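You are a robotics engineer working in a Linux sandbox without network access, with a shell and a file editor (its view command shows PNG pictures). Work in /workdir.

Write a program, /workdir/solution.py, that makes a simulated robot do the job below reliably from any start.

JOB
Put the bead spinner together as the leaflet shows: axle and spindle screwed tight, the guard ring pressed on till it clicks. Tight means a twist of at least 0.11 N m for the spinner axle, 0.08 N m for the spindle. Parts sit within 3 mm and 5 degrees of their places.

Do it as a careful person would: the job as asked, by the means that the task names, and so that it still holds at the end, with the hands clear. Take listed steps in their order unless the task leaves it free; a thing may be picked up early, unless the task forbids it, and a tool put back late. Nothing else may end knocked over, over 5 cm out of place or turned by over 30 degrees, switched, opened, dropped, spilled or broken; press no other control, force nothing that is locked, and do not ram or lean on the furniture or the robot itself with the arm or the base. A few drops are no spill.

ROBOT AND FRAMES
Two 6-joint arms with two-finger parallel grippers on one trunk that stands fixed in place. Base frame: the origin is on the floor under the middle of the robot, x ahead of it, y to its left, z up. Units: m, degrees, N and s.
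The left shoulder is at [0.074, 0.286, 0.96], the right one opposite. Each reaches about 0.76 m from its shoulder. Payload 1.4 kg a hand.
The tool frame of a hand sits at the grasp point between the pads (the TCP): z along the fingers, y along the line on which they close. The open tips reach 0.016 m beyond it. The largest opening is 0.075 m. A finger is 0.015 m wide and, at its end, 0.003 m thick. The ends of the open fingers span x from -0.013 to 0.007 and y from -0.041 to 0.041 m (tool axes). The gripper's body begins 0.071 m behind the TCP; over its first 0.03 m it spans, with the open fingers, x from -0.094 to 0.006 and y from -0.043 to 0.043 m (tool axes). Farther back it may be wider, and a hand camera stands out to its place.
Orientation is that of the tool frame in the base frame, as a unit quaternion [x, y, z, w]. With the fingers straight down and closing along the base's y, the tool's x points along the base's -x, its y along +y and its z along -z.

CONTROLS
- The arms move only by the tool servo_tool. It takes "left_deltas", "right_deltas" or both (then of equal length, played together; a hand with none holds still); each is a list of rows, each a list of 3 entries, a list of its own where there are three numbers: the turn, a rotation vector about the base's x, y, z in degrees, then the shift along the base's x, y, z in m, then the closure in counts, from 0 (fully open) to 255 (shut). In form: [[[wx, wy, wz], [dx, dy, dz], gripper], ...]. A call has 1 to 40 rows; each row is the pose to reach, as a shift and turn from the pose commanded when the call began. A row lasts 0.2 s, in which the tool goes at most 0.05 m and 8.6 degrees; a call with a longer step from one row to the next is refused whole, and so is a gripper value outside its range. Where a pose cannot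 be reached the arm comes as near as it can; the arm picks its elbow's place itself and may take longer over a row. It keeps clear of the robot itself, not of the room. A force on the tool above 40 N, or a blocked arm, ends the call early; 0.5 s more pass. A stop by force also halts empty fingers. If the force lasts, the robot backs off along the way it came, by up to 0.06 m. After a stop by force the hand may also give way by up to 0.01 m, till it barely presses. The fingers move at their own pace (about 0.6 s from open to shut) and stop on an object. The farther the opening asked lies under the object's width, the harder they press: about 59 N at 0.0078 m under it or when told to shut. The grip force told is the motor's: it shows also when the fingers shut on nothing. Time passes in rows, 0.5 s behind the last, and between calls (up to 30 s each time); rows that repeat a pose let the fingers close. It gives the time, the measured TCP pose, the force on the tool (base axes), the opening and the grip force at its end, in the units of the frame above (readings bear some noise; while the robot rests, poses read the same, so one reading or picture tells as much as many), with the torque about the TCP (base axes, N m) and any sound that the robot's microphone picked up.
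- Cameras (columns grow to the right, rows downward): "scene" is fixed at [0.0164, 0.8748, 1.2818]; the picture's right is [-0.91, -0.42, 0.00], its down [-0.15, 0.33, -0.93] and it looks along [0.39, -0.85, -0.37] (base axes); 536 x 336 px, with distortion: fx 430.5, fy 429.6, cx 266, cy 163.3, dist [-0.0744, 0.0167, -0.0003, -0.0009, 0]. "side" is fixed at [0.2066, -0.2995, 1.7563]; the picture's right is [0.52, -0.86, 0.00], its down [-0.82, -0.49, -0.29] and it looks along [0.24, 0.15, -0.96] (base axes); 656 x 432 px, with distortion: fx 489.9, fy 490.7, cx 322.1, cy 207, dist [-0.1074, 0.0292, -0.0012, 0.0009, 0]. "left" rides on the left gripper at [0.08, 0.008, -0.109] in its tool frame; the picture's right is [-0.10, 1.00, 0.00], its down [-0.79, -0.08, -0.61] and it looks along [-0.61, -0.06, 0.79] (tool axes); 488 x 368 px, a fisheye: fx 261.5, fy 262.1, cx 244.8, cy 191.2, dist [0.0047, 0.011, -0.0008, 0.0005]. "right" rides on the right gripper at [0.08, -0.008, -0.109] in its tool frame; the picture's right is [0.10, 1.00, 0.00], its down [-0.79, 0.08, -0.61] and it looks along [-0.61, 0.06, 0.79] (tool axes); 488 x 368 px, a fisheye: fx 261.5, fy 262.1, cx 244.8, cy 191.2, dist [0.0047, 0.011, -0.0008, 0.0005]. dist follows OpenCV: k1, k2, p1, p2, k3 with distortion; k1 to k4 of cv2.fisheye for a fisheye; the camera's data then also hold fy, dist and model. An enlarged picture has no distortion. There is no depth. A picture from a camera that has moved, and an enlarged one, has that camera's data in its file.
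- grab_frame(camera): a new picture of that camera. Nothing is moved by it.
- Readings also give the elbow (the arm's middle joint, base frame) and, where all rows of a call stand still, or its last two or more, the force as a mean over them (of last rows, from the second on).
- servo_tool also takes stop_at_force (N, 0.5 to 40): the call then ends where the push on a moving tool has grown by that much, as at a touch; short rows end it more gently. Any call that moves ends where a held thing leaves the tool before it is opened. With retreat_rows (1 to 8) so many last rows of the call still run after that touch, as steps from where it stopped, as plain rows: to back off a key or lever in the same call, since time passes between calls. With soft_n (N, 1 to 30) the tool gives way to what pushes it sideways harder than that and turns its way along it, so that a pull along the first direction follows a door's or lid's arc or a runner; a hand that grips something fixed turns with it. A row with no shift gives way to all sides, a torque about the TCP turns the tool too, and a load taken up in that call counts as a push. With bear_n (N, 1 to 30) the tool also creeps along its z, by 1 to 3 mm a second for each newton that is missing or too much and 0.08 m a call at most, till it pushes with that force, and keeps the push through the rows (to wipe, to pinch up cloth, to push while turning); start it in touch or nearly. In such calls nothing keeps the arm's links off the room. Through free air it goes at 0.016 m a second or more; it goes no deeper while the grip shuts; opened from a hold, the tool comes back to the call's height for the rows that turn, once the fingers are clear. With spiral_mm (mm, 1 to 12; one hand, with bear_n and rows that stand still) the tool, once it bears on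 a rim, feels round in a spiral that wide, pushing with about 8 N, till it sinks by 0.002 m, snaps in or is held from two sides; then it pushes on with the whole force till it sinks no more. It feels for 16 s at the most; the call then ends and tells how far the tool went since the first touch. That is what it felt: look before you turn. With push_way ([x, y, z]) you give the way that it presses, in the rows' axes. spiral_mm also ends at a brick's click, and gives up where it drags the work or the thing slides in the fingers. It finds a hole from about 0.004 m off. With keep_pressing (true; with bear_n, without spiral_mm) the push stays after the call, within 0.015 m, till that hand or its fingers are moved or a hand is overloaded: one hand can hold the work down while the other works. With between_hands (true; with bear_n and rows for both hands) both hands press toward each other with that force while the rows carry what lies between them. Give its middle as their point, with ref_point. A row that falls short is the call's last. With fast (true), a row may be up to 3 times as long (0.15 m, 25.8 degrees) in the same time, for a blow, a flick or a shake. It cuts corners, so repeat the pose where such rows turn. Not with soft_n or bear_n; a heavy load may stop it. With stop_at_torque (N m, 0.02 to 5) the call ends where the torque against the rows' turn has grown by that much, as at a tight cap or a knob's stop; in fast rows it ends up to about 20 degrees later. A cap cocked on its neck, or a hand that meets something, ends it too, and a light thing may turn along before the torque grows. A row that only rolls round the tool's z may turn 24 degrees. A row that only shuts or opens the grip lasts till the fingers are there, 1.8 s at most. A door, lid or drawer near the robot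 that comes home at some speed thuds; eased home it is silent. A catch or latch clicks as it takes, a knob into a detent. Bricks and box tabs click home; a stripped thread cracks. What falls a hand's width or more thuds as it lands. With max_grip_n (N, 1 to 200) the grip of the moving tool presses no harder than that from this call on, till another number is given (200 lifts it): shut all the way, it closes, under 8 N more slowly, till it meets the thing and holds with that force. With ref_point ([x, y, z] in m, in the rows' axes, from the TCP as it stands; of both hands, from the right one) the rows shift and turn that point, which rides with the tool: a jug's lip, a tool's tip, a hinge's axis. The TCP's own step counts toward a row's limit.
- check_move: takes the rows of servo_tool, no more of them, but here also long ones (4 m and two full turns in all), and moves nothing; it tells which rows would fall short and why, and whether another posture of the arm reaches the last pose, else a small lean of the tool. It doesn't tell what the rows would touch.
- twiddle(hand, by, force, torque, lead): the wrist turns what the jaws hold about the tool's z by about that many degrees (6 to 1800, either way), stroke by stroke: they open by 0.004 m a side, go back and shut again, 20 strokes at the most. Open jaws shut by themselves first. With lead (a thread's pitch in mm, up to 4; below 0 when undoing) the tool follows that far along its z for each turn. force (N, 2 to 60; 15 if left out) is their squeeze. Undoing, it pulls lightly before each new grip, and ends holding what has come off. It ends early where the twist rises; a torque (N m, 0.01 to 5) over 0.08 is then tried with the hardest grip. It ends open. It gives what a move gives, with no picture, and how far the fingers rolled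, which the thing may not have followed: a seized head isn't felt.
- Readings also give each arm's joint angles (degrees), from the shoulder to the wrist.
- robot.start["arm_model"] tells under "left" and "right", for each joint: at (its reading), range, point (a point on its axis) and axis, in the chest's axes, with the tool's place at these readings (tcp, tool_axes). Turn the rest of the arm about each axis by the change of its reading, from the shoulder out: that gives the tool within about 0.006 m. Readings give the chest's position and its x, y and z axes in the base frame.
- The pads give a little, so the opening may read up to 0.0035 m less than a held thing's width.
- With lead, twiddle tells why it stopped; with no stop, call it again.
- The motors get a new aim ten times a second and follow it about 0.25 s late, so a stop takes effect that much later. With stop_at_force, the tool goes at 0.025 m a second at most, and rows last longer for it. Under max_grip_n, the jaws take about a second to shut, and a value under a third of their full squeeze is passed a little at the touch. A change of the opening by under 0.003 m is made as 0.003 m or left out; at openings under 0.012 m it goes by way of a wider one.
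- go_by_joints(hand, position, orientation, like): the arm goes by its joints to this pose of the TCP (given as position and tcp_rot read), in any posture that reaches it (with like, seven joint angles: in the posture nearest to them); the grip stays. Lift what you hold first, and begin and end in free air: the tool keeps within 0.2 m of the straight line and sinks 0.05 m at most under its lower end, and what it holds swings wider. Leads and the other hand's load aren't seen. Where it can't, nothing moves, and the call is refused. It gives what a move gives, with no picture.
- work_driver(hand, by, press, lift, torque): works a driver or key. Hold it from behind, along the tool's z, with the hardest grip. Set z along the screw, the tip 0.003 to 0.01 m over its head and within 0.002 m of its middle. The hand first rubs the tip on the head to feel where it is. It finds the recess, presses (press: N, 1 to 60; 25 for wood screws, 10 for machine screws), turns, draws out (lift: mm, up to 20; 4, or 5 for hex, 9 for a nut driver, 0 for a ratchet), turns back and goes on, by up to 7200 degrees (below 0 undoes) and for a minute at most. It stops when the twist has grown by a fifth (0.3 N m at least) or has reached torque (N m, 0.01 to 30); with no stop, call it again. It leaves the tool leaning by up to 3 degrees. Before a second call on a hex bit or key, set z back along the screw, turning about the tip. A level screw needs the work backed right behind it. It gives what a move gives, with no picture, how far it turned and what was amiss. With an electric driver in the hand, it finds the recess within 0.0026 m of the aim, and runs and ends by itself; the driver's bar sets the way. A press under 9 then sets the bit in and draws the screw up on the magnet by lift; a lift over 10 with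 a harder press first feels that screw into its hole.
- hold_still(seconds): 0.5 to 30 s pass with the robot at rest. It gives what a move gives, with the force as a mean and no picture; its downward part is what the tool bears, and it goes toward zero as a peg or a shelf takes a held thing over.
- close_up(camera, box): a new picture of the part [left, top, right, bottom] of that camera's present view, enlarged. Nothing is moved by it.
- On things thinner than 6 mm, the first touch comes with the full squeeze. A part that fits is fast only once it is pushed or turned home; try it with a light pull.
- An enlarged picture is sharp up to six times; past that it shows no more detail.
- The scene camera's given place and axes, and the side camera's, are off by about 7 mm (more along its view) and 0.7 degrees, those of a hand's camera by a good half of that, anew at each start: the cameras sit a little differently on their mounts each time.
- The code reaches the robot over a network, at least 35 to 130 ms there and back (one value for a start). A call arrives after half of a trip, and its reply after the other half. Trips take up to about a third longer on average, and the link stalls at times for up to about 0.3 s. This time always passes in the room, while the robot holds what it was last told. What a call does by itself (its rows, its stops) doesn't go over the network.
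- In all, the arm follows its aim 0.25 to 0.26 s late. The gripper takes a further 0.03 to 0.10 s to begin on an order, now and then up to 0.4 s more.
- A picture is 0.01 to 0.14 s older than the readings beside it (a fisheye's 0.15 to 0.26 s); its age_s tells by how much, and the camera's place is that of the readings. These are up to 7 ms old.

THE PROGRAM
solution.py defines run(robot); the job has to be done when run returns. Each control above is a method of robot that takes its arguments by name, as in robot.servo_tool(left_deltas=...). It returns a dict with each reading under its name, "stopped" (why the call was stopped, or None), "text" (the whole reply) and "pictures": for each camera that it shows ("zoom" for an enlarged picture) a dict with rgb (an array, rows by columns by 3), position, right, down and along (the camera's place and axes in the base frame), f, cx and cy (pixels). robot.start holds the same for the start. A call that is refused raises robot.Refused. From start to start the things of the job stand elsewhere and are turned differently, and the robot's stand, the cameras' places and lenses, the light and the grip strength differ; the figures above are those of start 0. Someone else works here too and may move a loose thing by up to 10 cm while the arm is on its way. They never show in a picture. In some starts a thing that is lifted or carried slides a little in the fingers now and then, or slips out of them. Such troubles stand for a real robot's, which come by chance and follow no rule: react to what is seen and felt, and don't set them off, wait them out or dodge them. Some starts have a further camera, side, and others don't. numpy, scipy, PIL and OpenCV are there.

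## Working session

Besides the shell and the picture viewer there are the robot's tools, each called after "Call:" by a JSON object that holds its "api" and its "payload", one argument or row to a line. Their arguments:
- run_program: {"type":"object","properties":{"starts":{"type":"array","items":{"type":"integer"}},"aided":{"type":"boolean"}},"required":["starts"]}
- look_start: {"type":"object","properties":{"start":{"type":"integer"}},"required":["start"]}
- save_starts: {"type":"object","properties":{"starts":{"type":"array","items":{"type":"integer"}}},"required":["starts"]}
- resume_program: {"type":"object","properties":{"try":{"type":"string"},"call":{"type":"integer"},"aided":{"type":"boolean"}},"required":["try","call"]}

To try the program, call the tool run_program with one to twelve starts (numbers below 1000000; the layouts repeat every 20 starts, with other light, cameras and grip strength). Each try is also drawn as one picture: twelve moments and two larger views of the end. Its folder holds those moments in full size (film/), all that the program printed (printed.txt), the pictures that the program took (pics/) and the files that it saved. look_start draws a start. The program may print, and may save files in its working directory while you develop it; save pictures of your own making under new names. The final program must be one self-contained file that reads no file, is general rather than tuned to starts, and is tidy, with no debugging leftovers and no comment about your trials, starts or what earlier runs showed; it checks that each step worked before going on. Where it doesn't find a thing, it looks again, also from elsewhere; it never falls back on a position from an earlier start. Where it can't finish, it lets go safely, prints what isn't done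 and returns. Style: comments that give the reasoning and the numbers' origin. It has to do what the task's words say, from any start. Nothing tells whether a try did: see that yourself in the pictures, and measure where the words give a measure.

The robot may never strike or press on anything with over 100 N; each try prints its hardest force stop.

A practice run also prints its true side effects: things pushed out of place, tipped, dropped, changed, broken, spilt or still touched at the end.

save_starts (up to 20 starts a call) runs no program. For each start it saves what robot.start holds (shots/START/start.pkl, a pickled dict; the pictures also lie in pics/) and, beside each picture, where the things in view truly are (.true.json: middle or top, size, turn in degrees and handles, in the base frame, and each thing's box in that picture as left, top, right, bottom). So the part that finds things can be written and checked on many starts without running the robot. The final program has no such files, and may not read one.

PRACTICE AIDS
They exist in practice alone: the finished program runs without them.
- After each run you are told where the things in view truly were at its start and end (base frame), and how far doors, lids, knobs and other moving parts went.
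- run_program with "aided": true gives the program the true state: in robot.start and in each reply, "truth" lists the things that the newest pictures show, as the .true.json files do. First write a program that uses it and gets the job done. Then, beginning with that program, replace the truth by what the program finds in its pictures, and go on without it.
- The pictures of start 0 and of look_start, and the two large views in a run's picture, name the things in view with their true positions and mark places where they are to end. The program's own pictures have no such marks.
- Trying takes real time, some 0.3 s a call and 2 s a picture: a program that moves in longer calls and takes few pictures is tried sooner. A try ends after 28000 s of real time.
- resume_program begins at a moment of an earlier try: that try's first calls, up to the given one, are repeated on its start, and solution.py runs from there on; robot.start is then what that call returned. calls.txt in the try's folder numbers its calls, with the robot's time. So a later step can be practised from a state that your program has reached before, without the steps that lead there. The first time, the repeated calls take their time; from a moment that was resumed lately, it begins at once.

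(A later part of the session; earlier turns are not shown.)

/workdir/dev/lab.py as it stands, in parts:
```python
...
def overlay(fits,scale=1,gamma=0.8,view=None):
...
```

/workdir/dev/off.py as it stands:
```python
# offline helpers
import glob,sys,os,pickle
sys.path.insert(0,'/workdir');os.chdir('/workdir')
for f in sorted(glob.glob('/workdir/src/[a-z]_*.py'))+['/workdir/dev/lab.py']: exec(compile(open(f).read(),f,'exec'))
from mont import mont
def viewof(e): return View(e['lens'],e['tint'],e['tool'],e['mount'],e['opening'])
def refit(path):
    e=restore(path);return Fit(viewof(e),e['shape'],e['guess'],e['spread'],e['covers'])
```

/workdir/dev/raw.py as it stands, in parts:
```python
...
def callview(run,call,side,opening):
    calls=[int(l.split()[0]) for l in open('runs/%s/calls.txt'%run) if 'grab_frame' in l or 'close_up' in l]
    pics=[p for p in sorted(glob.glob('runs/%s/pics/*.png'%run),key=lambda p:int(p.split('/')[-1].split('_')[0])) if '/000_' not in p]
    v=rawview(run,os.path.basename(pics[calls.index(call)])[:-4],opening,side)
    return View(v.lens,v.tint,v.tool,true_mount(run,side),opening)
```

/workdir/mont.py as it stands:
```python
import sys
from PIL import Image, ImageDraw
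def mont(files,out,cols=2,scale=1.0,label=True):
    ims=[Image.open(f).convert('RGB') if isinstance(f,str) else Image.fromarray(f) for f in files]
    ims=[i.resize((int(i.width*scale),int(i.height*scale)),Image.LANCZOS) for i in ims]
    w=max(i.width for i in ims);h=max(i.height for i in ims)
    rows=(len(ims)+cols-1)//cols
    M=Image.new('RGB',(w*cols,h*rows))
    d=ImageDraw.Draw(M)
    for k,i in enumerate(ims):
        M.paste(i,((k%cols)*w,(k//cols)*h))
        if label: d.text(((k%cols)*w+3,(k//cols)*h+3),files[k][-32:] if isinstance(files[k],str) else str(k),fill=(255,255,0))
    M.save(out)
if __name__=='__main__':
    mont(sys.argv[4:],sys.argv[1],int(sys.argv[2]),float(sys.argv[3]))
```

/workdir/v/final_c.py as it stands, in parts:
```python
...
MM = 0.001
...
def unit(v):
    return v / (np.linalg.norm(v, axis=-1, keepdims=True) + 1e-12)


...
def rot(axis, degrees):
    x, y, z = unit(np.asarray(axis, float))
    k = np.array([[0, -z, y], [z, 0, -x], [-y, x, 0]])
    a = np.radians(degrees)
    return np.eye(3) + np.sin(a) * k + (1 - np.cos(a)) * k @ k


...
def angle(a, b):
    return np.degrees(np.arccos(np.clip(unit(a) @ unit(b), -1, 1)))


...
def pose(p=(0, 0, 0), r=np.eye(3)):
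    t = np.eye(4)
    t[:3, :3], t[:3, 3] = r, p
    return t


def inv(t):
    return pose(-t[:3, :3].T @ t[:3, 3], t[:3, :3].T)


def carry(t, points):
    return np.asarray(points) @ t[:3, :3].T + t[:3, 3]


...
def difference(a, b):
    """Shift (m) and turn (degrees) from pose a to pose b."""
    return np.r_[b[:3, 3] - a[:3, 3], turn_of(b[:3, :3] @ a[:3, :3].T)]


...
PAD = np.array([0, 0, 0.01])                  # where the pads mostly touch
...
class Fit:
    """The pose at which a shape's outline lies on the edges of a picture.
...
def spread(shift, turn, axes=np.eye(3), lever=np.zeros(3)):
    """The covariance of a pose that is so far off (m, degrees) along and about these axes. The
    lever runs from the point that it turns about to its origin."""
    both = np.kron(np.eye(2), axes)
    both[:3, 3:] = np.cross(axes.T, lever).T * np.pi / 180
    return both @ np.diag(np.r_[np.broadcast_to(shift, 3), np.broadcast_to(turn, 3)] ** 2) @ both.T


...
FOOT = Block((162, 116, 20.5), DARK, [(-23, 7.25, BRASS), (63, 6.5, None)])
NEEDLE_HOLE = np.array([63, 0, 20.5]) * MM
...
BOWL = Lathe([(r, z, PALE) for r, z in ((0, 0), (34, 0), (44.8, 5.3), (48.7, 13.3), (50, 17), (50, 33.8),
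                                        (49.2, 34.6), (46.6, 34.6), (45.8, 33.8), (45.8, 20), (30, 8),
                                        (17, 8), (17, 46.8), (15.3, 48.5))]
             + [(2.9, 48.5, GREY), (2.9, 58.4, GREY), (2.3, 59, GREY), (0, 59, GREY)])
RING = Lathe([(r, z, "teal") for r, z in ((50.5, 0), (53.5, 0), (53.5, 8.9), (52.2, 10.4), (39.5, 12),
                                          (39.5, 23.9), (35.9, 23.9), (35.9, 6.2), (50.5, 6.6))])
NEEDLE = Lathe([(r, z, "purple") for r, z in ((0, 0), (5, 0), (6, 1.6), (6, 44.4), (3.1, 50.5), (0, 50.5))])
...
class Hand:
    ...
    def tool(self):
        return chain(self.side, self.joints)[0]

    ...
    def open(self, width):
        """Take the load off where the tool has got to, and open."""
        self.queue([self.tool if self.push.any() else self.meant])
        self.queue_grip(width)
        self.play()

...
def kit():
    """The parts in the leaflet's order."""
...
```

```bash
cd /workdir; cat > dev/t70.py <<'EOF'
exec(open('/workdir/dev/raw.py').read())
def study(run,side,foot,calls,whole):
    ims=[]
    v=callview(run,whole,side,0.0105)
    f=Fit(v,FOOT,foot,spread(10*MM,3));f=Fit(v,FOOT,f.pose,spread(3*MM,1.5))
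    print('whole',f.support,f.count,mm(difference(foot,f.pose)))
    place=f.pose
    held=None
    for cn,cf in calls:
        vn=callview(run,cn,side,0.0105);vf=callview(run,cf,side,0.0105)
        if held is None:
            c=[Fit(vn,NEEDLE,vn.tool@g,spread([3*MM,0.7*MM,3*MM],[1.5,4,1.5],vn.tool[:3,:3])) for g in kit()[-1].grips]
            held=inv(vn.tool)@max(c,key=lambda f:f.support).pose
            print('lean',angle(held[:3,2],-Z))
        fn=Fit(vn,NEEDLE,vn.tool@held,spread([1*MM,0.7*MM,1*MM],[1.5,1.2,1.5],vn.tool[:3,:3],(vn.tool@held)[:3,3]-carry(vn.tool,PAD)))
        held=inv(vn.tool)@fn.pose
        covers=[(BOWL,place@pose(kit()[4].seat)),(RING,place@pose(kit()[5].seat)),(NEEDLE,vf.tool@held)]
        ff=Fit(vf,FOOT,place,spread(1.5*MM,0.7),covers);place=ff.pose
        ahead=unit((vf.tool[:3,2]-vf.tool[:3,0])*[1,1,0]);A=np.c_[ahead,np.cross(Z,ahead),Z]
        d=(vf.tool@held)[:3,3]-carry(place,NEEDLE_HOLE)
        print(cn,cf,'needle %.2f foot %.2f/%d'%(fn.support,ff.support,ff.count),'tip-hole',mm(d@A),'held',mm(held[:3,3]),'foot up',np.round(np.degrees(place[:3,2]@A),1)[:2],'needle up',np.round(np.degrees((vf.tool@held)[:3,2]@A),1)[:2],'foot z',mm([carry(place,NEEDLE_HOLE)[2]]))
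        fn2=Fit(vf,NEEDLE,vf.tool@held,spread(0.01*MM,0.01))
        ims+= [overlay([fn],1),overlay([ff,fn2],1)]
    return ims
ims=study('068_start332','right',pose([0.561,0.034,0.74],rot(Z,-99)),[(531,535),(536,538),(544,546),(553,555),(562,567),(574,576),(648,652),(660,663)],530)
print(ims[0].shape,ims[1].shape)
mont([ims[k] for k in (1,4,5,7,9,15)],'v/a.png',3)
EOF
python dev/t70.py
```

```text
whole 0.8185654008438819 237 [ 0.8  6.8  3.9 -0.1 -1.8 -1.8]
lean 53.53114279524252
531 535 needle 0.89 foot 0.80/217 tip-hole [ 1.9  0.7 30.4] held [30.8  0.8 35.3] foot up [-0.1  1.8] needle up [-3.5  1.5] foot z [765.9]
536 538 needle 0.90 foot 0.79/262 tip-hole [ 0.6 -0.7  9.2] held [30.9  0.8 35. ] foot up [-0.2  1.8] needle up [-3.   1.4] foot z [765.4]
544 546 needle 0.85 foot 0.69/257 tip-hole [-0.1  0.9  6.8] held [30.4  0.7 36.2] foot up [-0.1  1.8] needle up [-2.9  1.4] foot z [765.7]
553 555 needle 0.89 foot 0.76/250 tip-hole [2.3 0.4 8.2] held [30.4  0.6 36.2] foot up [-0.2  1.9] needle up [-2.2  1.9] foot z [766.2]
562 567 needle 0.91 foot 0.78/252 tip-hole [ 1.5 -0.3 11.8] held [30.7  0.6 35.8] foot up [-0.2  1.9] needle up [-1.3  1.9] foot z [765.8]
574 576 needle 0.93 foot 0.79/249 tip-hole [ 0.8 -0.6  8.4] held [31.   0.8 35.5] foot up [-0.2  1.9] needle up [-0.2  2.1] foot z [766.2]
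648 652 needle 0.91 foot 0.77/244 tip-hole [1.6 0.4 9.3] held [31.7  0.5 34.4] foot up [-0.3  1.9] needle up [3.  2.2] foot z [765.9]
660 663 needle 0.91 foot 0.76/242 tip-hole [0.9 0.6 8.2] held [31.8  0.5 34.3] foot up [-0.2  1.9] needle up [3.3 1.8] foot z [766.2]
(488, 488, 3) (488, 488, 3)
```

View /workdir/v/a.png

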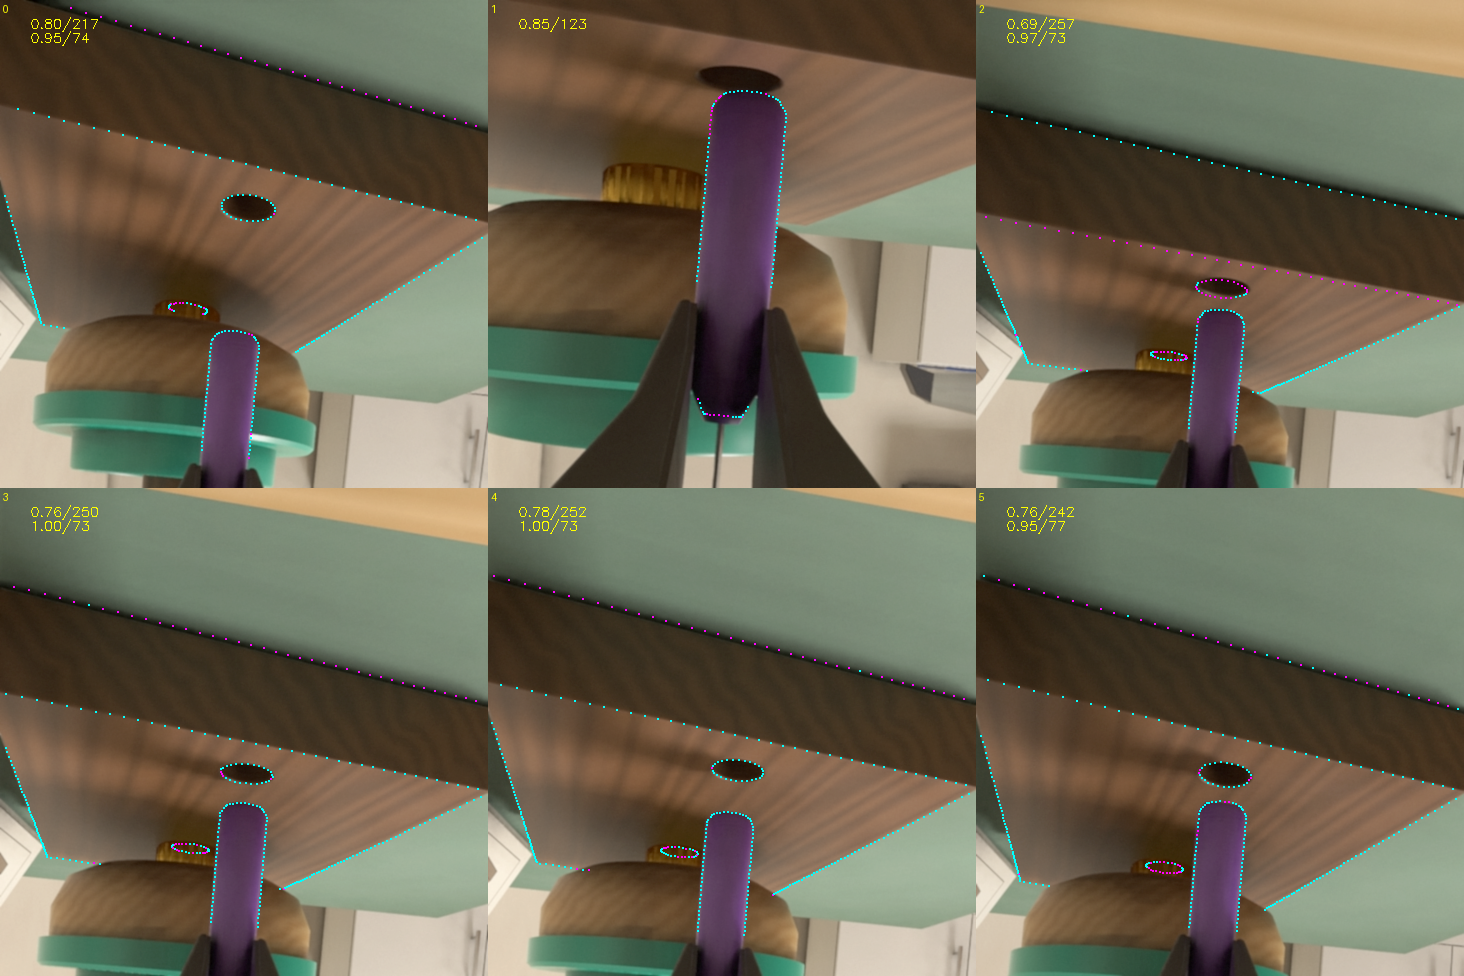

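```bash
cd /workdir; cmp solution.py v/final_c.py && cmp solution.py runs/068_start335/solution.py && echo same
```

```text
same
```

Call:
{"api": "run_program", "payload": {
  "starts": [336,337,338,339,340,341,342,343]
}}

```text
start 336: the program ran to its end; ended at 1384 s after 674 calls; force stops 0; side effects: none; picture: runs/069_start336/film.png
truly, at the start (base frame, m): spinner foot middle [0.419, 0.041, 0.75], turned -90.0 degrees; ball bearing middle [0.367, -0.168, 0.768], turned 76.0 degrees; ball bearing middle [0.286, -0.148, 0.768], turned 76.0 degrees; spacer sleeve middle [0.327, -0.158, 0.773], turned 76.0 degrees; spinner bowl middle [0.42, 0.214, 0.77], turned 91.0 degrees; beading needle middle [0.452, -0.19, 0.796], turned 96.0 degrees; spinner axle middle [0.256, -0.023, 0.753], turned -172.0 degrees; guard ring middle [0.262, 0.081, 0.752], turned 101.0 degrees; spindle middle [0.303, 0.217, 0.75], turned -172.0 degrees; peg block middle [0.373, -0.169, 0.755], turned -104.0 degrees; leaflet middle [0.599, 0.064, 0.873], turned -91.0 degrees; brake cheek middle [0.308, -0.365, 0.774], turned -93.0 degrees; coil bridge middle [0.453, -0.325, 0.779], turned 3.0 degrees; plain cheek middle [0.378, -0.365, 0.771], turned -86.0 degrees; brake cheek middle [0.308, -0.445, 0.774], turned -87.0 degrees
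truly, at the end (base frame, m): spinner foot middle [0.409, 0.047, 0.75], turned -98.0 degrees; ball bearing middle [0.413, 0.069, 0.8], turned 89.0 degrees; ball bearing middle [0.413, 0.069, 0.778], turned 179.0 degrees; spacer sleeve middle [0.413, 0.069, 0.789], turned 44.0 degrees; spinner bowl middle [0.412, 0.07, 0.803], turned -3.0 degrees; beading needle middle [0.407, -0.017, 0.797], turned -101.0 degrees; spinner axle middle [0.412, 0.07, 0.779], turned 178.0 degrees; guard ring middle [0.412, 0.07, 0.814], turned 39.0 degrees; spindle middle [0.412, 0.07, 0.858], turned 34.0 degrees; brake cheek middle [0.308, -0.445, 0.774], turned -87.0 degrees; brake cheek middle [0.308, -0.365, 0.774], turned -93.0 degrees; plain cheek middle [0.378, -0.445, 0.771], turned -94.0 degrees; plain cheek middle [0.378, -0.365, 0.771], turned -86.0 degrees; seed bead dish middle [0.283, -0.57, 0.753], turned 90.0 degrees; coil bridge middle [0.453, -0.435, 0.779], turned -3.0 degrees; coil bridge middle [0.453, -0.325, 0.779], turned 3.0 degrees
Trouble: stopped in row 6 (left hand): the held thing left the tool; the commanded pose is now the measured one
Trouble: the needle is not where it should be
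Trouble: the left hand has met something
Trouble: the needle is not where it should be
The bead spinner is put together.

start 337: the program ran to its end; ended at 1094 s after 547 calls; force stops 0; side effects: none; picture: runs/069_start337/film.png
truly, at the start (base frame, m): spinner foot middle [0.554, -0.022, 0.75], turned -91.0 degrees; ball bearing middle [0.512, -0.18, 0.768], turned 90.0 degrees; ball bearing middle [0.428, -0.18, 0.768], turned 90.0 degrees; spacer sleeve middle [0.47, -0.18, 0.773], turned 90.0 degrees; spinner bowl middle [0.583, 0.138, 0.77], turned 93.0 degrees; beading needle middle [0.599, -0.182, 0.796], turned 110.0 degrees; spinner axle middle [0.488, -0.278, 0.753], turned 70.0 degrees; guard ring middle [0.413, 0.055, 0.752], turned 11.0 degrees; spindle middle [0.498, 0.22, 0.75], turned 101.0 degrees; brake cheek middle [0.458, -0.495, 0.774], turned -87.0 degrees; brake cheek middle [0.458, -0.415, 0.774], turned -93.0 degrees; seed bead dish middle [0.433, -0.62, 0.753], turned 90.0 degrees; plain cheek middle [0.528, -0.495, 0.771], turned -94.0 degrees; plain cheek middle [0.528, -0.415, 0.771], turned -86.0 degrees; coil bridge middle [0.603, -0.485, 0.779], turned -3.0 degrees; coil bridge middle [0.603, -0.375, 0.779], turned 3.0 degrees
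truly, at the end (base frame, m): spinner foot middle [0.547, -0.021, 0.75], turned -94.0 degrees; ball bearing middle [0.549, 0.002, 0.8], turned 137.0 degrees; ball bearing middle [0.549, 0.002, 0.778], turned 13.0 degrees; spacer sleeve middle [0.549, 0.002, 0.789], turned -80.0 degrees; spinner bowl middle [0.549, 0.002, 0.803], turned 32.0 degrees; beading needle middle [0.55, -0.084, 0.797], turned -94.0 degrees; spinner axle middle [0.549, 0.002, 0.779], turned -165.0 degrees; guard ring middle [0.549, 0.002, 0.814], turned -82.0 degrees; spindle middle [0.549, 0.002, 0.858], turned 151.0 degrees; brake cheek middle [0.458, -0.415, 0.774], turned -93.0 degrees; brake cheek middle [0.458, -0.495, 0.774], turned -87.0 degrees; plain cheek middle [0.528, -0.415, 0.771], turned -86.0 degrees; seed bead dish middle [0.433, -0.62, 0.753], turned 90.0 degrees; plain cheek middle [0.528, -0.495, 0.771], turned -94.0 degrees; coil bridge middle [0.603, -0.375, 0.779], turned 3.0 degrees; coil bridge middle [0.603, -0.485, 0.779], turned -3.0 degrees
Trouble: stopped in row 2 (right hand): the arm was blocked (hand on something outside); the commanded pose is now the measured one
Trouble: the guard ring did not click
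Trouble: the right hand has met something
Trouble: the right hand has met something
The bead spinner is put together.

start 338: the program ran to its end; ended at 1192 s after 612 calls; force stops 0; side effects: none; picture: runs/069_start338/film.png
truly, at the start (base frame, m): spinner foot middle [0.476, 0.051, 0.75], turned -90.0 degrees; ball bearing middle [0.397, -0.132, 0.768], turned 82.0 degrees; ball bearing middle [0.314, -0.121, 0.768], turned 82.0 degrees; spacer sleeve middle [0.356, -0.127, 0.773], turned 82.0 degrees; spinner bowl middle [0.468, 0.225, 0.77], turned 106.0 degrees; beading needle middle [0.483, -0.147, 0.796], turned 102.0 degrees; spinner axle middle [0.393, -0.224, 0.753], turned -44.0 degrees; guard ring middle [0.335, 0.122, 0.752], turned 178.0 degrees; spindle middle [0.353, 0.009, 0.75], turned 82.0 degrees; peg block middle [0.403, -0.133, 0.755], turned -98.0 degrees; brake cheek middle [0.358, -0.365, 0.774], turned -93.0 degrees; plain cheek middle [0.428, -0.365, 0.771], turned -86.0 degrees; coil bridge middle [0.503, -0.325, 0.779], turned 3.0 degrees; brake cheek middle [0.358, -0.445, 0.774], turned -87.0 degrees; leaflet middle [0.649, 0.037, 0.873], turned -89.0 degrees; plain cheek middle [0.428, -0.445, 0.771], turned -94.0 degrees
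truly, at the end (base frame, m): spinner foot middle [0.47, 0.058, 0.75], turned -93.0 degrees; ball bearing middle [0.471, 0.08, 0.8], turned 111.0 degrees; ball bearing middle [0.471, 0.08, 0.778], turned 156.0 degrees; spacer sleeve middle [0.471, 0.08, 0.789], turned 156.0 degrees; spinner bowl middle [0.471, 0.081, 0.803], turned 32.0 degrees; beading needle middle [0.474, -0.006, 0.797], turned -93.0 degrees; spinner axle middle [0.471, 0.081, 0.779], turned -164.0 degrees; guard ring middle [0.471, 0.081, 0.814], turned -130.0 degrees; spindle middle [0.471, 0.081, 0.858], turned 134.0 degrees; brake cheek middle [0.358, -0.445, 0.774], turned -87.0 degrees; brake cheek middle [0.358, -0.365, 0.774], turned -93.0 degrees; plain cheek middle [0.428, -0.445, 0.771], turned -94.0 degrees; plain cheek middle [0.428, -0.365, 0.771], turned -86.0 degrees; seed bead dish middle [0.333, -0.57, 0.753], turned 90.0 degrees; coil bridge middle [0.503, -0.435, 0.779], turned -3.0 degrees; coil bridge middle [0.503, -0.325, 0.779], turned 3.0 degrees
The bead spinner is put together.

start 339: the program ran to its end; ended at 1000 s after 522 calls; force stops 0; side effects: none; picture: runs/069_start339/film.png
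truly, at the start (base frame, m): spinner foot middle [0.567, -0.106, 0.75], turned -93.0 degrees; ball bearing middle [0.513, -0.25, 0.768], turned 87.0 degrees; ball bearing middle [0.429, -0.246, 0.768], turned 87.0 degrees; spacer sleeve middle [0.471, -0.248, 0.773], turned 87.0 degrees; spinner bowl middle [0.566, 0.077, 0.77], turned 71.0 degrees; beading needle middle [0.6, -0.256, 0.796], turned 107.0 degrees; spinner axle middle [0.389, -0.361, 0.753], turned -103.0 degrees; guard ring middle [0.422, 0.098, 0.752], turned -84.0 degrees; spindle middle [0.429, -0.046, 0.75], turned 139.0 degrees; peg block middle [0.519, -0.25, 0.755], turned -93.0 degrees; brake cheek middle [0.458, -0.465, 0.774], turned -93.0 degrees; plain cheek middle [0.528, -0.465, 0.771], turned -86.0 degrees; coil bridge middle [0.603, -0.425, 0.779], turned 3.0 degrees; brake cheek middle [0.458, -0.545, 0.774], turned -87.0 degrees; plain cheek middle [0.528, -0.545, 0.771], turned -94.0 degrees
truly, at the end (base frame, m): spinner foot middle [0.563, -0.104, 0.75], turned -98.0 degrees; ball bearing middle [0.566, -0.081, 0.8], turned 91.0 degrees; ball bearing middle [0.567, -0.081, 0.778], turned 138.0 degrees; spacer sleeve middle [0.566, -0.081, 0.789], turned 171.0 degrees; spinner bowl middle [0.566, -0.082, 0.803], turned 24.0 degrees; beading needle middle [0.598, -0.256, 0.796], turned 108.0 degrees; spinner axle middle [0.566, -0.082, 0.779], turned -176.0 degrees; guard ring middle [0.566, -0.082, 0.814], turned -92.0 degrees; spindle middle [0.526, -0.065, 0.845], turned -176.0 degrees; brake cheek middle [0.458, -0.465, 0.774], turned -93.0 degrees; brake cheek middle [0.458, -0.545, 0.774], turned -87.0 degrees; plain cheek middle [0.528, -0.465, 0.771], turned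 -86.0 degrees; plain cheek middle [0.528, -0.545, 0.771], turned -94.0 degrees; seed bead dish middle [0.433, -0.67, 0.753], turned 90.0 degrees; peg block middle [0.517, -0.251, 0.755], turned -92.0 degrees; coil bridge middle [0.603, -0.425, 0.779], turned 3.0 degrees
Trouble: the right hand has met something
Trouble: the spindle is not where it should be
Trouble: the spindle is not where it should be
Trouble: the spindle is not where it should be
Trouble: the spindle is not where it should be
Trouble: the spindle is not where it should be
Trouble: no arm has room at the spindle
Trouble: no arm has room at the spindle
Trouble: the spindle is not where it should be
Trouble: the spindle is not where it should be
Trouble: the right arm fell short
Trouble: the spindle is not where it should be
Trouble: the spindle is not where it should be
Not done: screw the spindle on; stand the needle in the foot

start 340: the program ran to its end; ended at 732 s after 229 calls; force stops 0; side effects: none; picture: runs/069_start340/film.png
truly, at the start (base frame, m): spinner foot middle [0.55, -0.082, 0.75], turned -90.0 degrees; ball bearing middle [0.482, -0.247, 0.768], turned 85.0 degrees; ball bearing middle [0.398, -0.24, 0.768], turned 85.0 degrees; spacer sleeve middle [0.44, -0.244, 0.773], turned 85.0 degrees; spinner bowl middle [0.546, 0.103, 0.77], turned 86.0 degrees; beading needle middle [0.569, -0.257, 0.796], turned 105.0 degrees; spinner axle middle [0.556, -0.364, 0.753], turned 120.0 degrees; guard ring middle [0.397, 0.102, 0.752], turned 81.0 degrees; spindle middle [0.393, -0.148, 0.75], turned 144.0 degrees; peg block middle [0.488, -0.248, 0.755], turned -95.0 degrees; brake cheek middle [0.458, -0.465, 0.774], turned -93.0 degrees; plain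 cheek middle [0.528, -0.465, 0.771], turned -86.0 degrees; brake cheek middle [0.458, -0.545, 0.774], turned -87.0 degrees; coil bridge middle [0.603, -0.425, 0.779], turned 3.0 degrees; plain cheek middle [0.528, -0.545, 0.771], turned -94.0 degrees; coil bridge middle [0.603, -0.535, 0.779], turned -3.0 degrees
truly, at the end (base frame, m): spinner foot middle [0.55, -0.082, 0.75], turned -90.0 degrees; ball bearing middle [0.482, -0.247, 0.768], turned 85.0 degrees; ball bearing middle [0.399, -0.24, 0.768], turned 85.0 degrees; spacer sleeve middle [0.44, -0.244, 0.773], turned 85.0 degrees; spinner bowl middle [0.546, 0.103, 0.77], turned 86.0 degrees; beading needle middle [0.569, -0.256, 0.796], turned 97.0 degrees; spinner axle middle [0.599, -0.278, 0.75], turned -44.0 degrees; guard ring middle [0.397, 0.102, 0.752], turned 81.0 degrees; spindle middle [0.393, -0.148, 0.75], turned 144.0 degrees; brake cheek middle [0.458, -0.465, 0.774], turned -93.0 degrees; brake cheek middle [0.458, -0.545, 0.774], turned -87.0 degrees; plain cheek middle [0.528, -0.465, 0.771], turned -86.0 degrees; peg block middle [0.488, -0.248, 0.755], turned -95.0 degrees; plain cheek middle [0.528, -0.545, 0.771], turned -94.0 degrees; seed bead dish middle [0.433, -0.67, 0.753], turned 90.0 degrees; coil bridge middle [0.603, -0.425, 0.779], turned 3.0 degrees
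Trouble: stopped in row 7 (right hand): the held thing left the tool; the commanded pose is now the measured one
Trouble: the axle is not where it should be
Trouble: the axle is not where it should be
Trouble: the axle is not where it should be
Trouble: the axle is not where it should be
Trouble: the axle is not where it should be
Trouble: the axle is not where it should be
Trouble: no arm has room at the axle
Trouble: the axle is not where it should be
Trouble: the axle is not where it should be
Trouble: no arm has room at the axle
Trouble: no arm has room at the axle
Not done: screw the axle in; slide the first bearing on; slide the sleeve on; slide the second bearing on; lay the spindle ready; set the bowl on; press the guard ring on; screw the spindle on; stand the needle in the foot

start 341: the program ran to its end; ended at 1019 s after 501 calls; force stops 0; side effects: none; picture: runs/069_start341/film.png
truly, at the start (base frame, m): spinner foot middle [0.51, -0.037, 0.75], turned -86.0 degrees; ball bearing middle [0.461, -0.223, 0.768], turned 81.0 degrees; ball bearing middle [0.378, -0.21, 0.768], turned 81.0 degrees; spacer sleeve middle [0.419, -0.216, 0.773], turned 81.0 degrees; spinner bowl middle [0.519, 0.178, 0.77], turned 93.0 degrees; beading needle middle [0.547, -0.238, 0.796], turned 101.0 degrees; spinner axle middle [0.395, 0.003, 0.753], turned 45.0 degrees; guard ring middle [0.392, 0.118, 0.752], turned 91.0 degrees; spindle middle [0.367, -0.086, 0.75], turned -90.0 degrees; brake cheek middle [0.408, -0.495, 0.774], turned -87.0 degrees; brake cheek middle [0.408, -0.415, 0.774], turned -93.0 degrees; seed bead dish middle [0.383, -0.62, 0.753], turned 90.0 degrees; plain cheek middle [0.478, -0.495, 0.771], turned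 -94.0 degrees; plain cheek middle [0.478, -0.415, 0.771], turned -86.0 degrees; coil bridge middle [0.553, -0.485, 0.779], turned -3.0 degrees; coil bridge middle [0.553, -0.375, 0.779], turned 3.0 degrees
truly, at the end (base frame, m): spinner foot middle [0.497, -0.036, 0.75], turned -92.0 degrees; ball bearing middle [0.498, -0.012, 0.8], turned 109.0 degrees; ball bearing middle [0.498, -0.012, 0.778], turned -69.0 degrees; spacer sleeve middle [0.498, -0.012, 0.789], turned -160.0 degrees; spinner bowl middle [0.498, -0.013, 0.803], turned 87.0 degrees; beading needle middle [0.502, -0.099, 0.797], turned -91.0 degrees; spinner axle middle [0.498, -0.013, 0.779], turned 162.0 degrees; guard ring middle [0.498, -0.013, 0.814], turned 73.0 degrees; spindle middle [0.498, -0.013, 0.858], turned -114.0 degrees; brake cheek middle [0.408, -0.415, 0.774], turned -93.0 degrees; brake cheek middle [0.408, -0.495, 0.774], turned -87.0 degrees; plain cheek middle [0.478, -0.415, 0.771], turned -86.0 degrees; plain cheek middle [0.478, -0.495, 0.771], turned -94.0 degrees; seed bead dish middle [0.383, -0.62, 0.753], turned 90.0 degrees; peg block middle [0.463, -0.223, 0.755], turned -99.0 degrees; coil bridge middle [0.553, -0.375, 0.779], turned 3.0 degrees
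The bead spinner is put together.

start 342: the program ran to its end; ended at 1129 s after 547 calls; force stops 0; side effects: none; picture: runs/069_start342/film.png
truly, at the start (base frame, m): spinner foot middle [0.369, -0.037, 0.75], turned -72.0 degrees; ball bearing middle [0.358, -0.206, 0.768], turned 94.0 degrees; ball bearing middle [0.274, -0.211, 0.768], turned 94.0 degrees; spacer sleeve middle [0.316, -0.209, 0.773], turned 94.0 degrees; spinner bowl middle [0.431, 0.178, 0.77], turned 86.0 degrees; beading needle middle [0.445, -0.203, 0.796], turned 114.0 degrees; spinner axle middle [0.324, -0.274, 0.753], turned 11.0 degrees; guard ring middle [0.287, 0.155, 0.752], turned 90.0 degrees; spindle middle [0.237, -0.042, 0.75], turned 90.0 degrees; peg block middle [0.364, -0.206, 0.755], turned -86.0 degrees; brake cheek middle [0.308, -0.415, 0.774], turned -93.0 degrees; coil bridge middle [0.453, -0.375, 0.779], turned 3.0 degrees; plain cheek middle [0.378, -0.415, 0.771], turned -86.0 degrees; leaflet middle [0.597, -0.02, 0.873], turned -90.0 degrees; brake cheek middle [0.308, -0.495, 0.774], turned -87.0 degrees; plain cheek middle [0.378, -0.495, 0.771], turned -94.0 degrees
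truly, at the end (base frame, m): spinner foot middle [0.369, -0.036, 0.75], turned -73.0 degrees; ball bearing middle [0.362, -0.013, 0.8], turned -26.0 degrees; ball bearing middle [0.362, -0.013, 0.778], turned 156.0 degrees; spacer sleeve middle [0.362, -0.013, 0.789], turned -25.0 degrees; spinner bowl middle [0.362, -0.014, 0.803], turned -95.0 degrees; beading needle middle [0.394, -0.094, 0.797], turned -73.0 degrees; spinner axle middle [0.362, -0.014, 0.779], turned 145.0 degrees; guard ring middle [0.362, -0.014, 0.814], turned -23.0 degrees; spindle middle [0.362, -0.014, 0.858], turned 48.0 degrees; brake cheek middle [0.308, -0.415, 0.774], turned -93.0 degrees; brake cheek middle [0.308, -0.495, 0.774], turned -87.0 degrees; plain cheek middle [0.378, -0.415, 0.771], turned -86.0 degrees; plain cheek middle [0.378, -0.495, 0.771], turned -94.0 degrees; coil bridge middle [0.453, -0.375, 0.779], turned 3.0 degrees; coil bridge middle [0.453, -0.485, 0.779], turned -3.0 degrees; seed bead dish middle [0.283, -0.62, 0.753], turned 90.0 degrees
The bead spinner is put together.

start 343: the program ran to its end; ended at 1230 s after 602 calls; force stops 0; side effects: none; picture: runs/069_start343/film.png
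truly, at the start (base frame, m): spinner foot middle [0.446, -0.145, 0.75], turned -85.0 degrees; ball bearing middle [0.412, -0.28, 0.768], turned 90.0 degrees; ball bearing middle [0.328, -0.28, 0.768], turned 90.0 degrees; spacer sleeve middle [0.37, -0.28, 0.773], turned 90.0 degrees; spinner bowl middle [0.483, 0.038, 0.77], turned 89.0 degrees; beading needle middle [0.499, -0.282, 0.796], turned 110.0 degrees; spinner axle middle [0.291, -0.169, 0.753], turned -137.0 degrees; guard ring middle [0.339, 0.061, 0.752], turned 100.0 degrees; spindle middle [0.367, -0.385, 0.75], turned -109.0 degrees; peg block middle [0.418, -0.28, 0.755], turned -90.0 degrees; brake cheek middle [0.358, -0.515, 0.774], turned -93.0 degrees; plain cheek middle [0.428, -0.515, 0.771], turned -86.0 degrees; coil bridge middle [0.503, -0.475, 0.779], turned 3.0 degrees; brake cheek middle [0.358, -0.595, 0.774], turned -87.0 degrees; leaflet middle [0.647, -0.12, 0.873], turned -90.0 degrees; plain cheek middle [0.428, -0.595, 0.771], turned -94.0 degrees
truly, at the end (base frame, m): spinner foot middle [0.44, -0.14, 0.75], turned -89.0 degrees; ball bearing middle [0.44, -0.117, 0.8], turned 92.0 degrees; ball bearing middle [0.44, -0.117, 0.778], turned -175.0 degrees; spacer sleeve middle [0.44, -0.117, 0.789], turned 94.0 degrees; spinner bowl middle [0.44, -0.117, 0.803], turned -40.0 degrees; beading needle middle [0.448, -0.203, 0.797], turned -91.0 degrees; spinner axle middle [0.44, -0.117, 0.779], turned -148.0 degrees; guard ring middle [0.44, -0.117, 0.814], turned -62.0 degrees; spindle middle [0.44, -0.118, 0.858], turned 121.0 degrees; brake cheek middle [0.358, -0.515, 0.774], turned -93.0 degrees; brake cheek middle [0.358, -0.595, 0.774], turned -87.0 degrees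; plain cheek middle [0.428, -0.515, 0.771], turned -86.0 degrees; peg block middle [0.418, -0.282, 0.755], turned -90.0 degrees; plain cheek middle [0.428, -0.595, 0.771], turned -94.0 degrees; coil bridge middle [0.503, -0.475, 0.779], turned 3.0 degrees; coil bridge middle [0.503, -0.585, 0.779], turned -3.0 degrees
The bead spinner is put together.
```

```bash
cd /workdir; python - <<'EOF'
for s in (339,340):
    L=[l.split() for l in open(f'runs/069_start{s}/calls.txt')]
    seq=[];out=[]
    for l in L:
        if l[3]=='grab_frame': seq.append(int(l[0]))
        elif l[3]=='close_up':
            if len(seq)>=4: out.append((seq[0],seq[-1]))
            seq=[]
    print(s,out)
import glob
from mont import mont
from PIL import Image
import numpy as np
for s,lo,hi,out in ((339,285,420,'a'),(340,17,229,'b')):
    run=f'runs/069_start{s}'
    calls=[int(l.split()[0]) for l in open(run+'/calls.txt') if 'grab_frame' in l or 'close_up' in l]
    pics=[p for p in sorted(glob.glob(run+'/pics/*.png'),key=lambda p:int(p.split('/')[-1].split('_')[0])) if '/000_' not in p]
    want=[(c,p) for c,p in zip(calls,pics) if lo<=c<=hi and 'zoom' in p][:32]
    print([c for c,p in want])
    mont([(255*(np.array(Image.open(p).convert('RGB').resize((200,200),Image.LANCZOS))/255.)**0.8).astype(np.uint8) for c,p in want],f'v/{out}.png',8)
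EOF
```

```text
339 [(3, 16), (361, 372), (378, 389), (395, 406), (412, 423), (429, 440), (458, 469), (475, 486), (493, 504)]
340 [(3, 16), (34, 45), (51, 62), (68, 79), (85, 96), (102, 113), (119, 130), (136, 147), (157, 168), (174, 185), (191, 202)]
[285, 286, 291, 300, 310, 313, 327, 329, 334, 336, 340, 343, 346, 347, 351, 357, 358, 374, 391, 408]
[18, 20, 24, 26, 47, 64, 82, 98, 115, 132, 149, 151, 153, 170, 187, 204, 206, 208, 211, 213]
```

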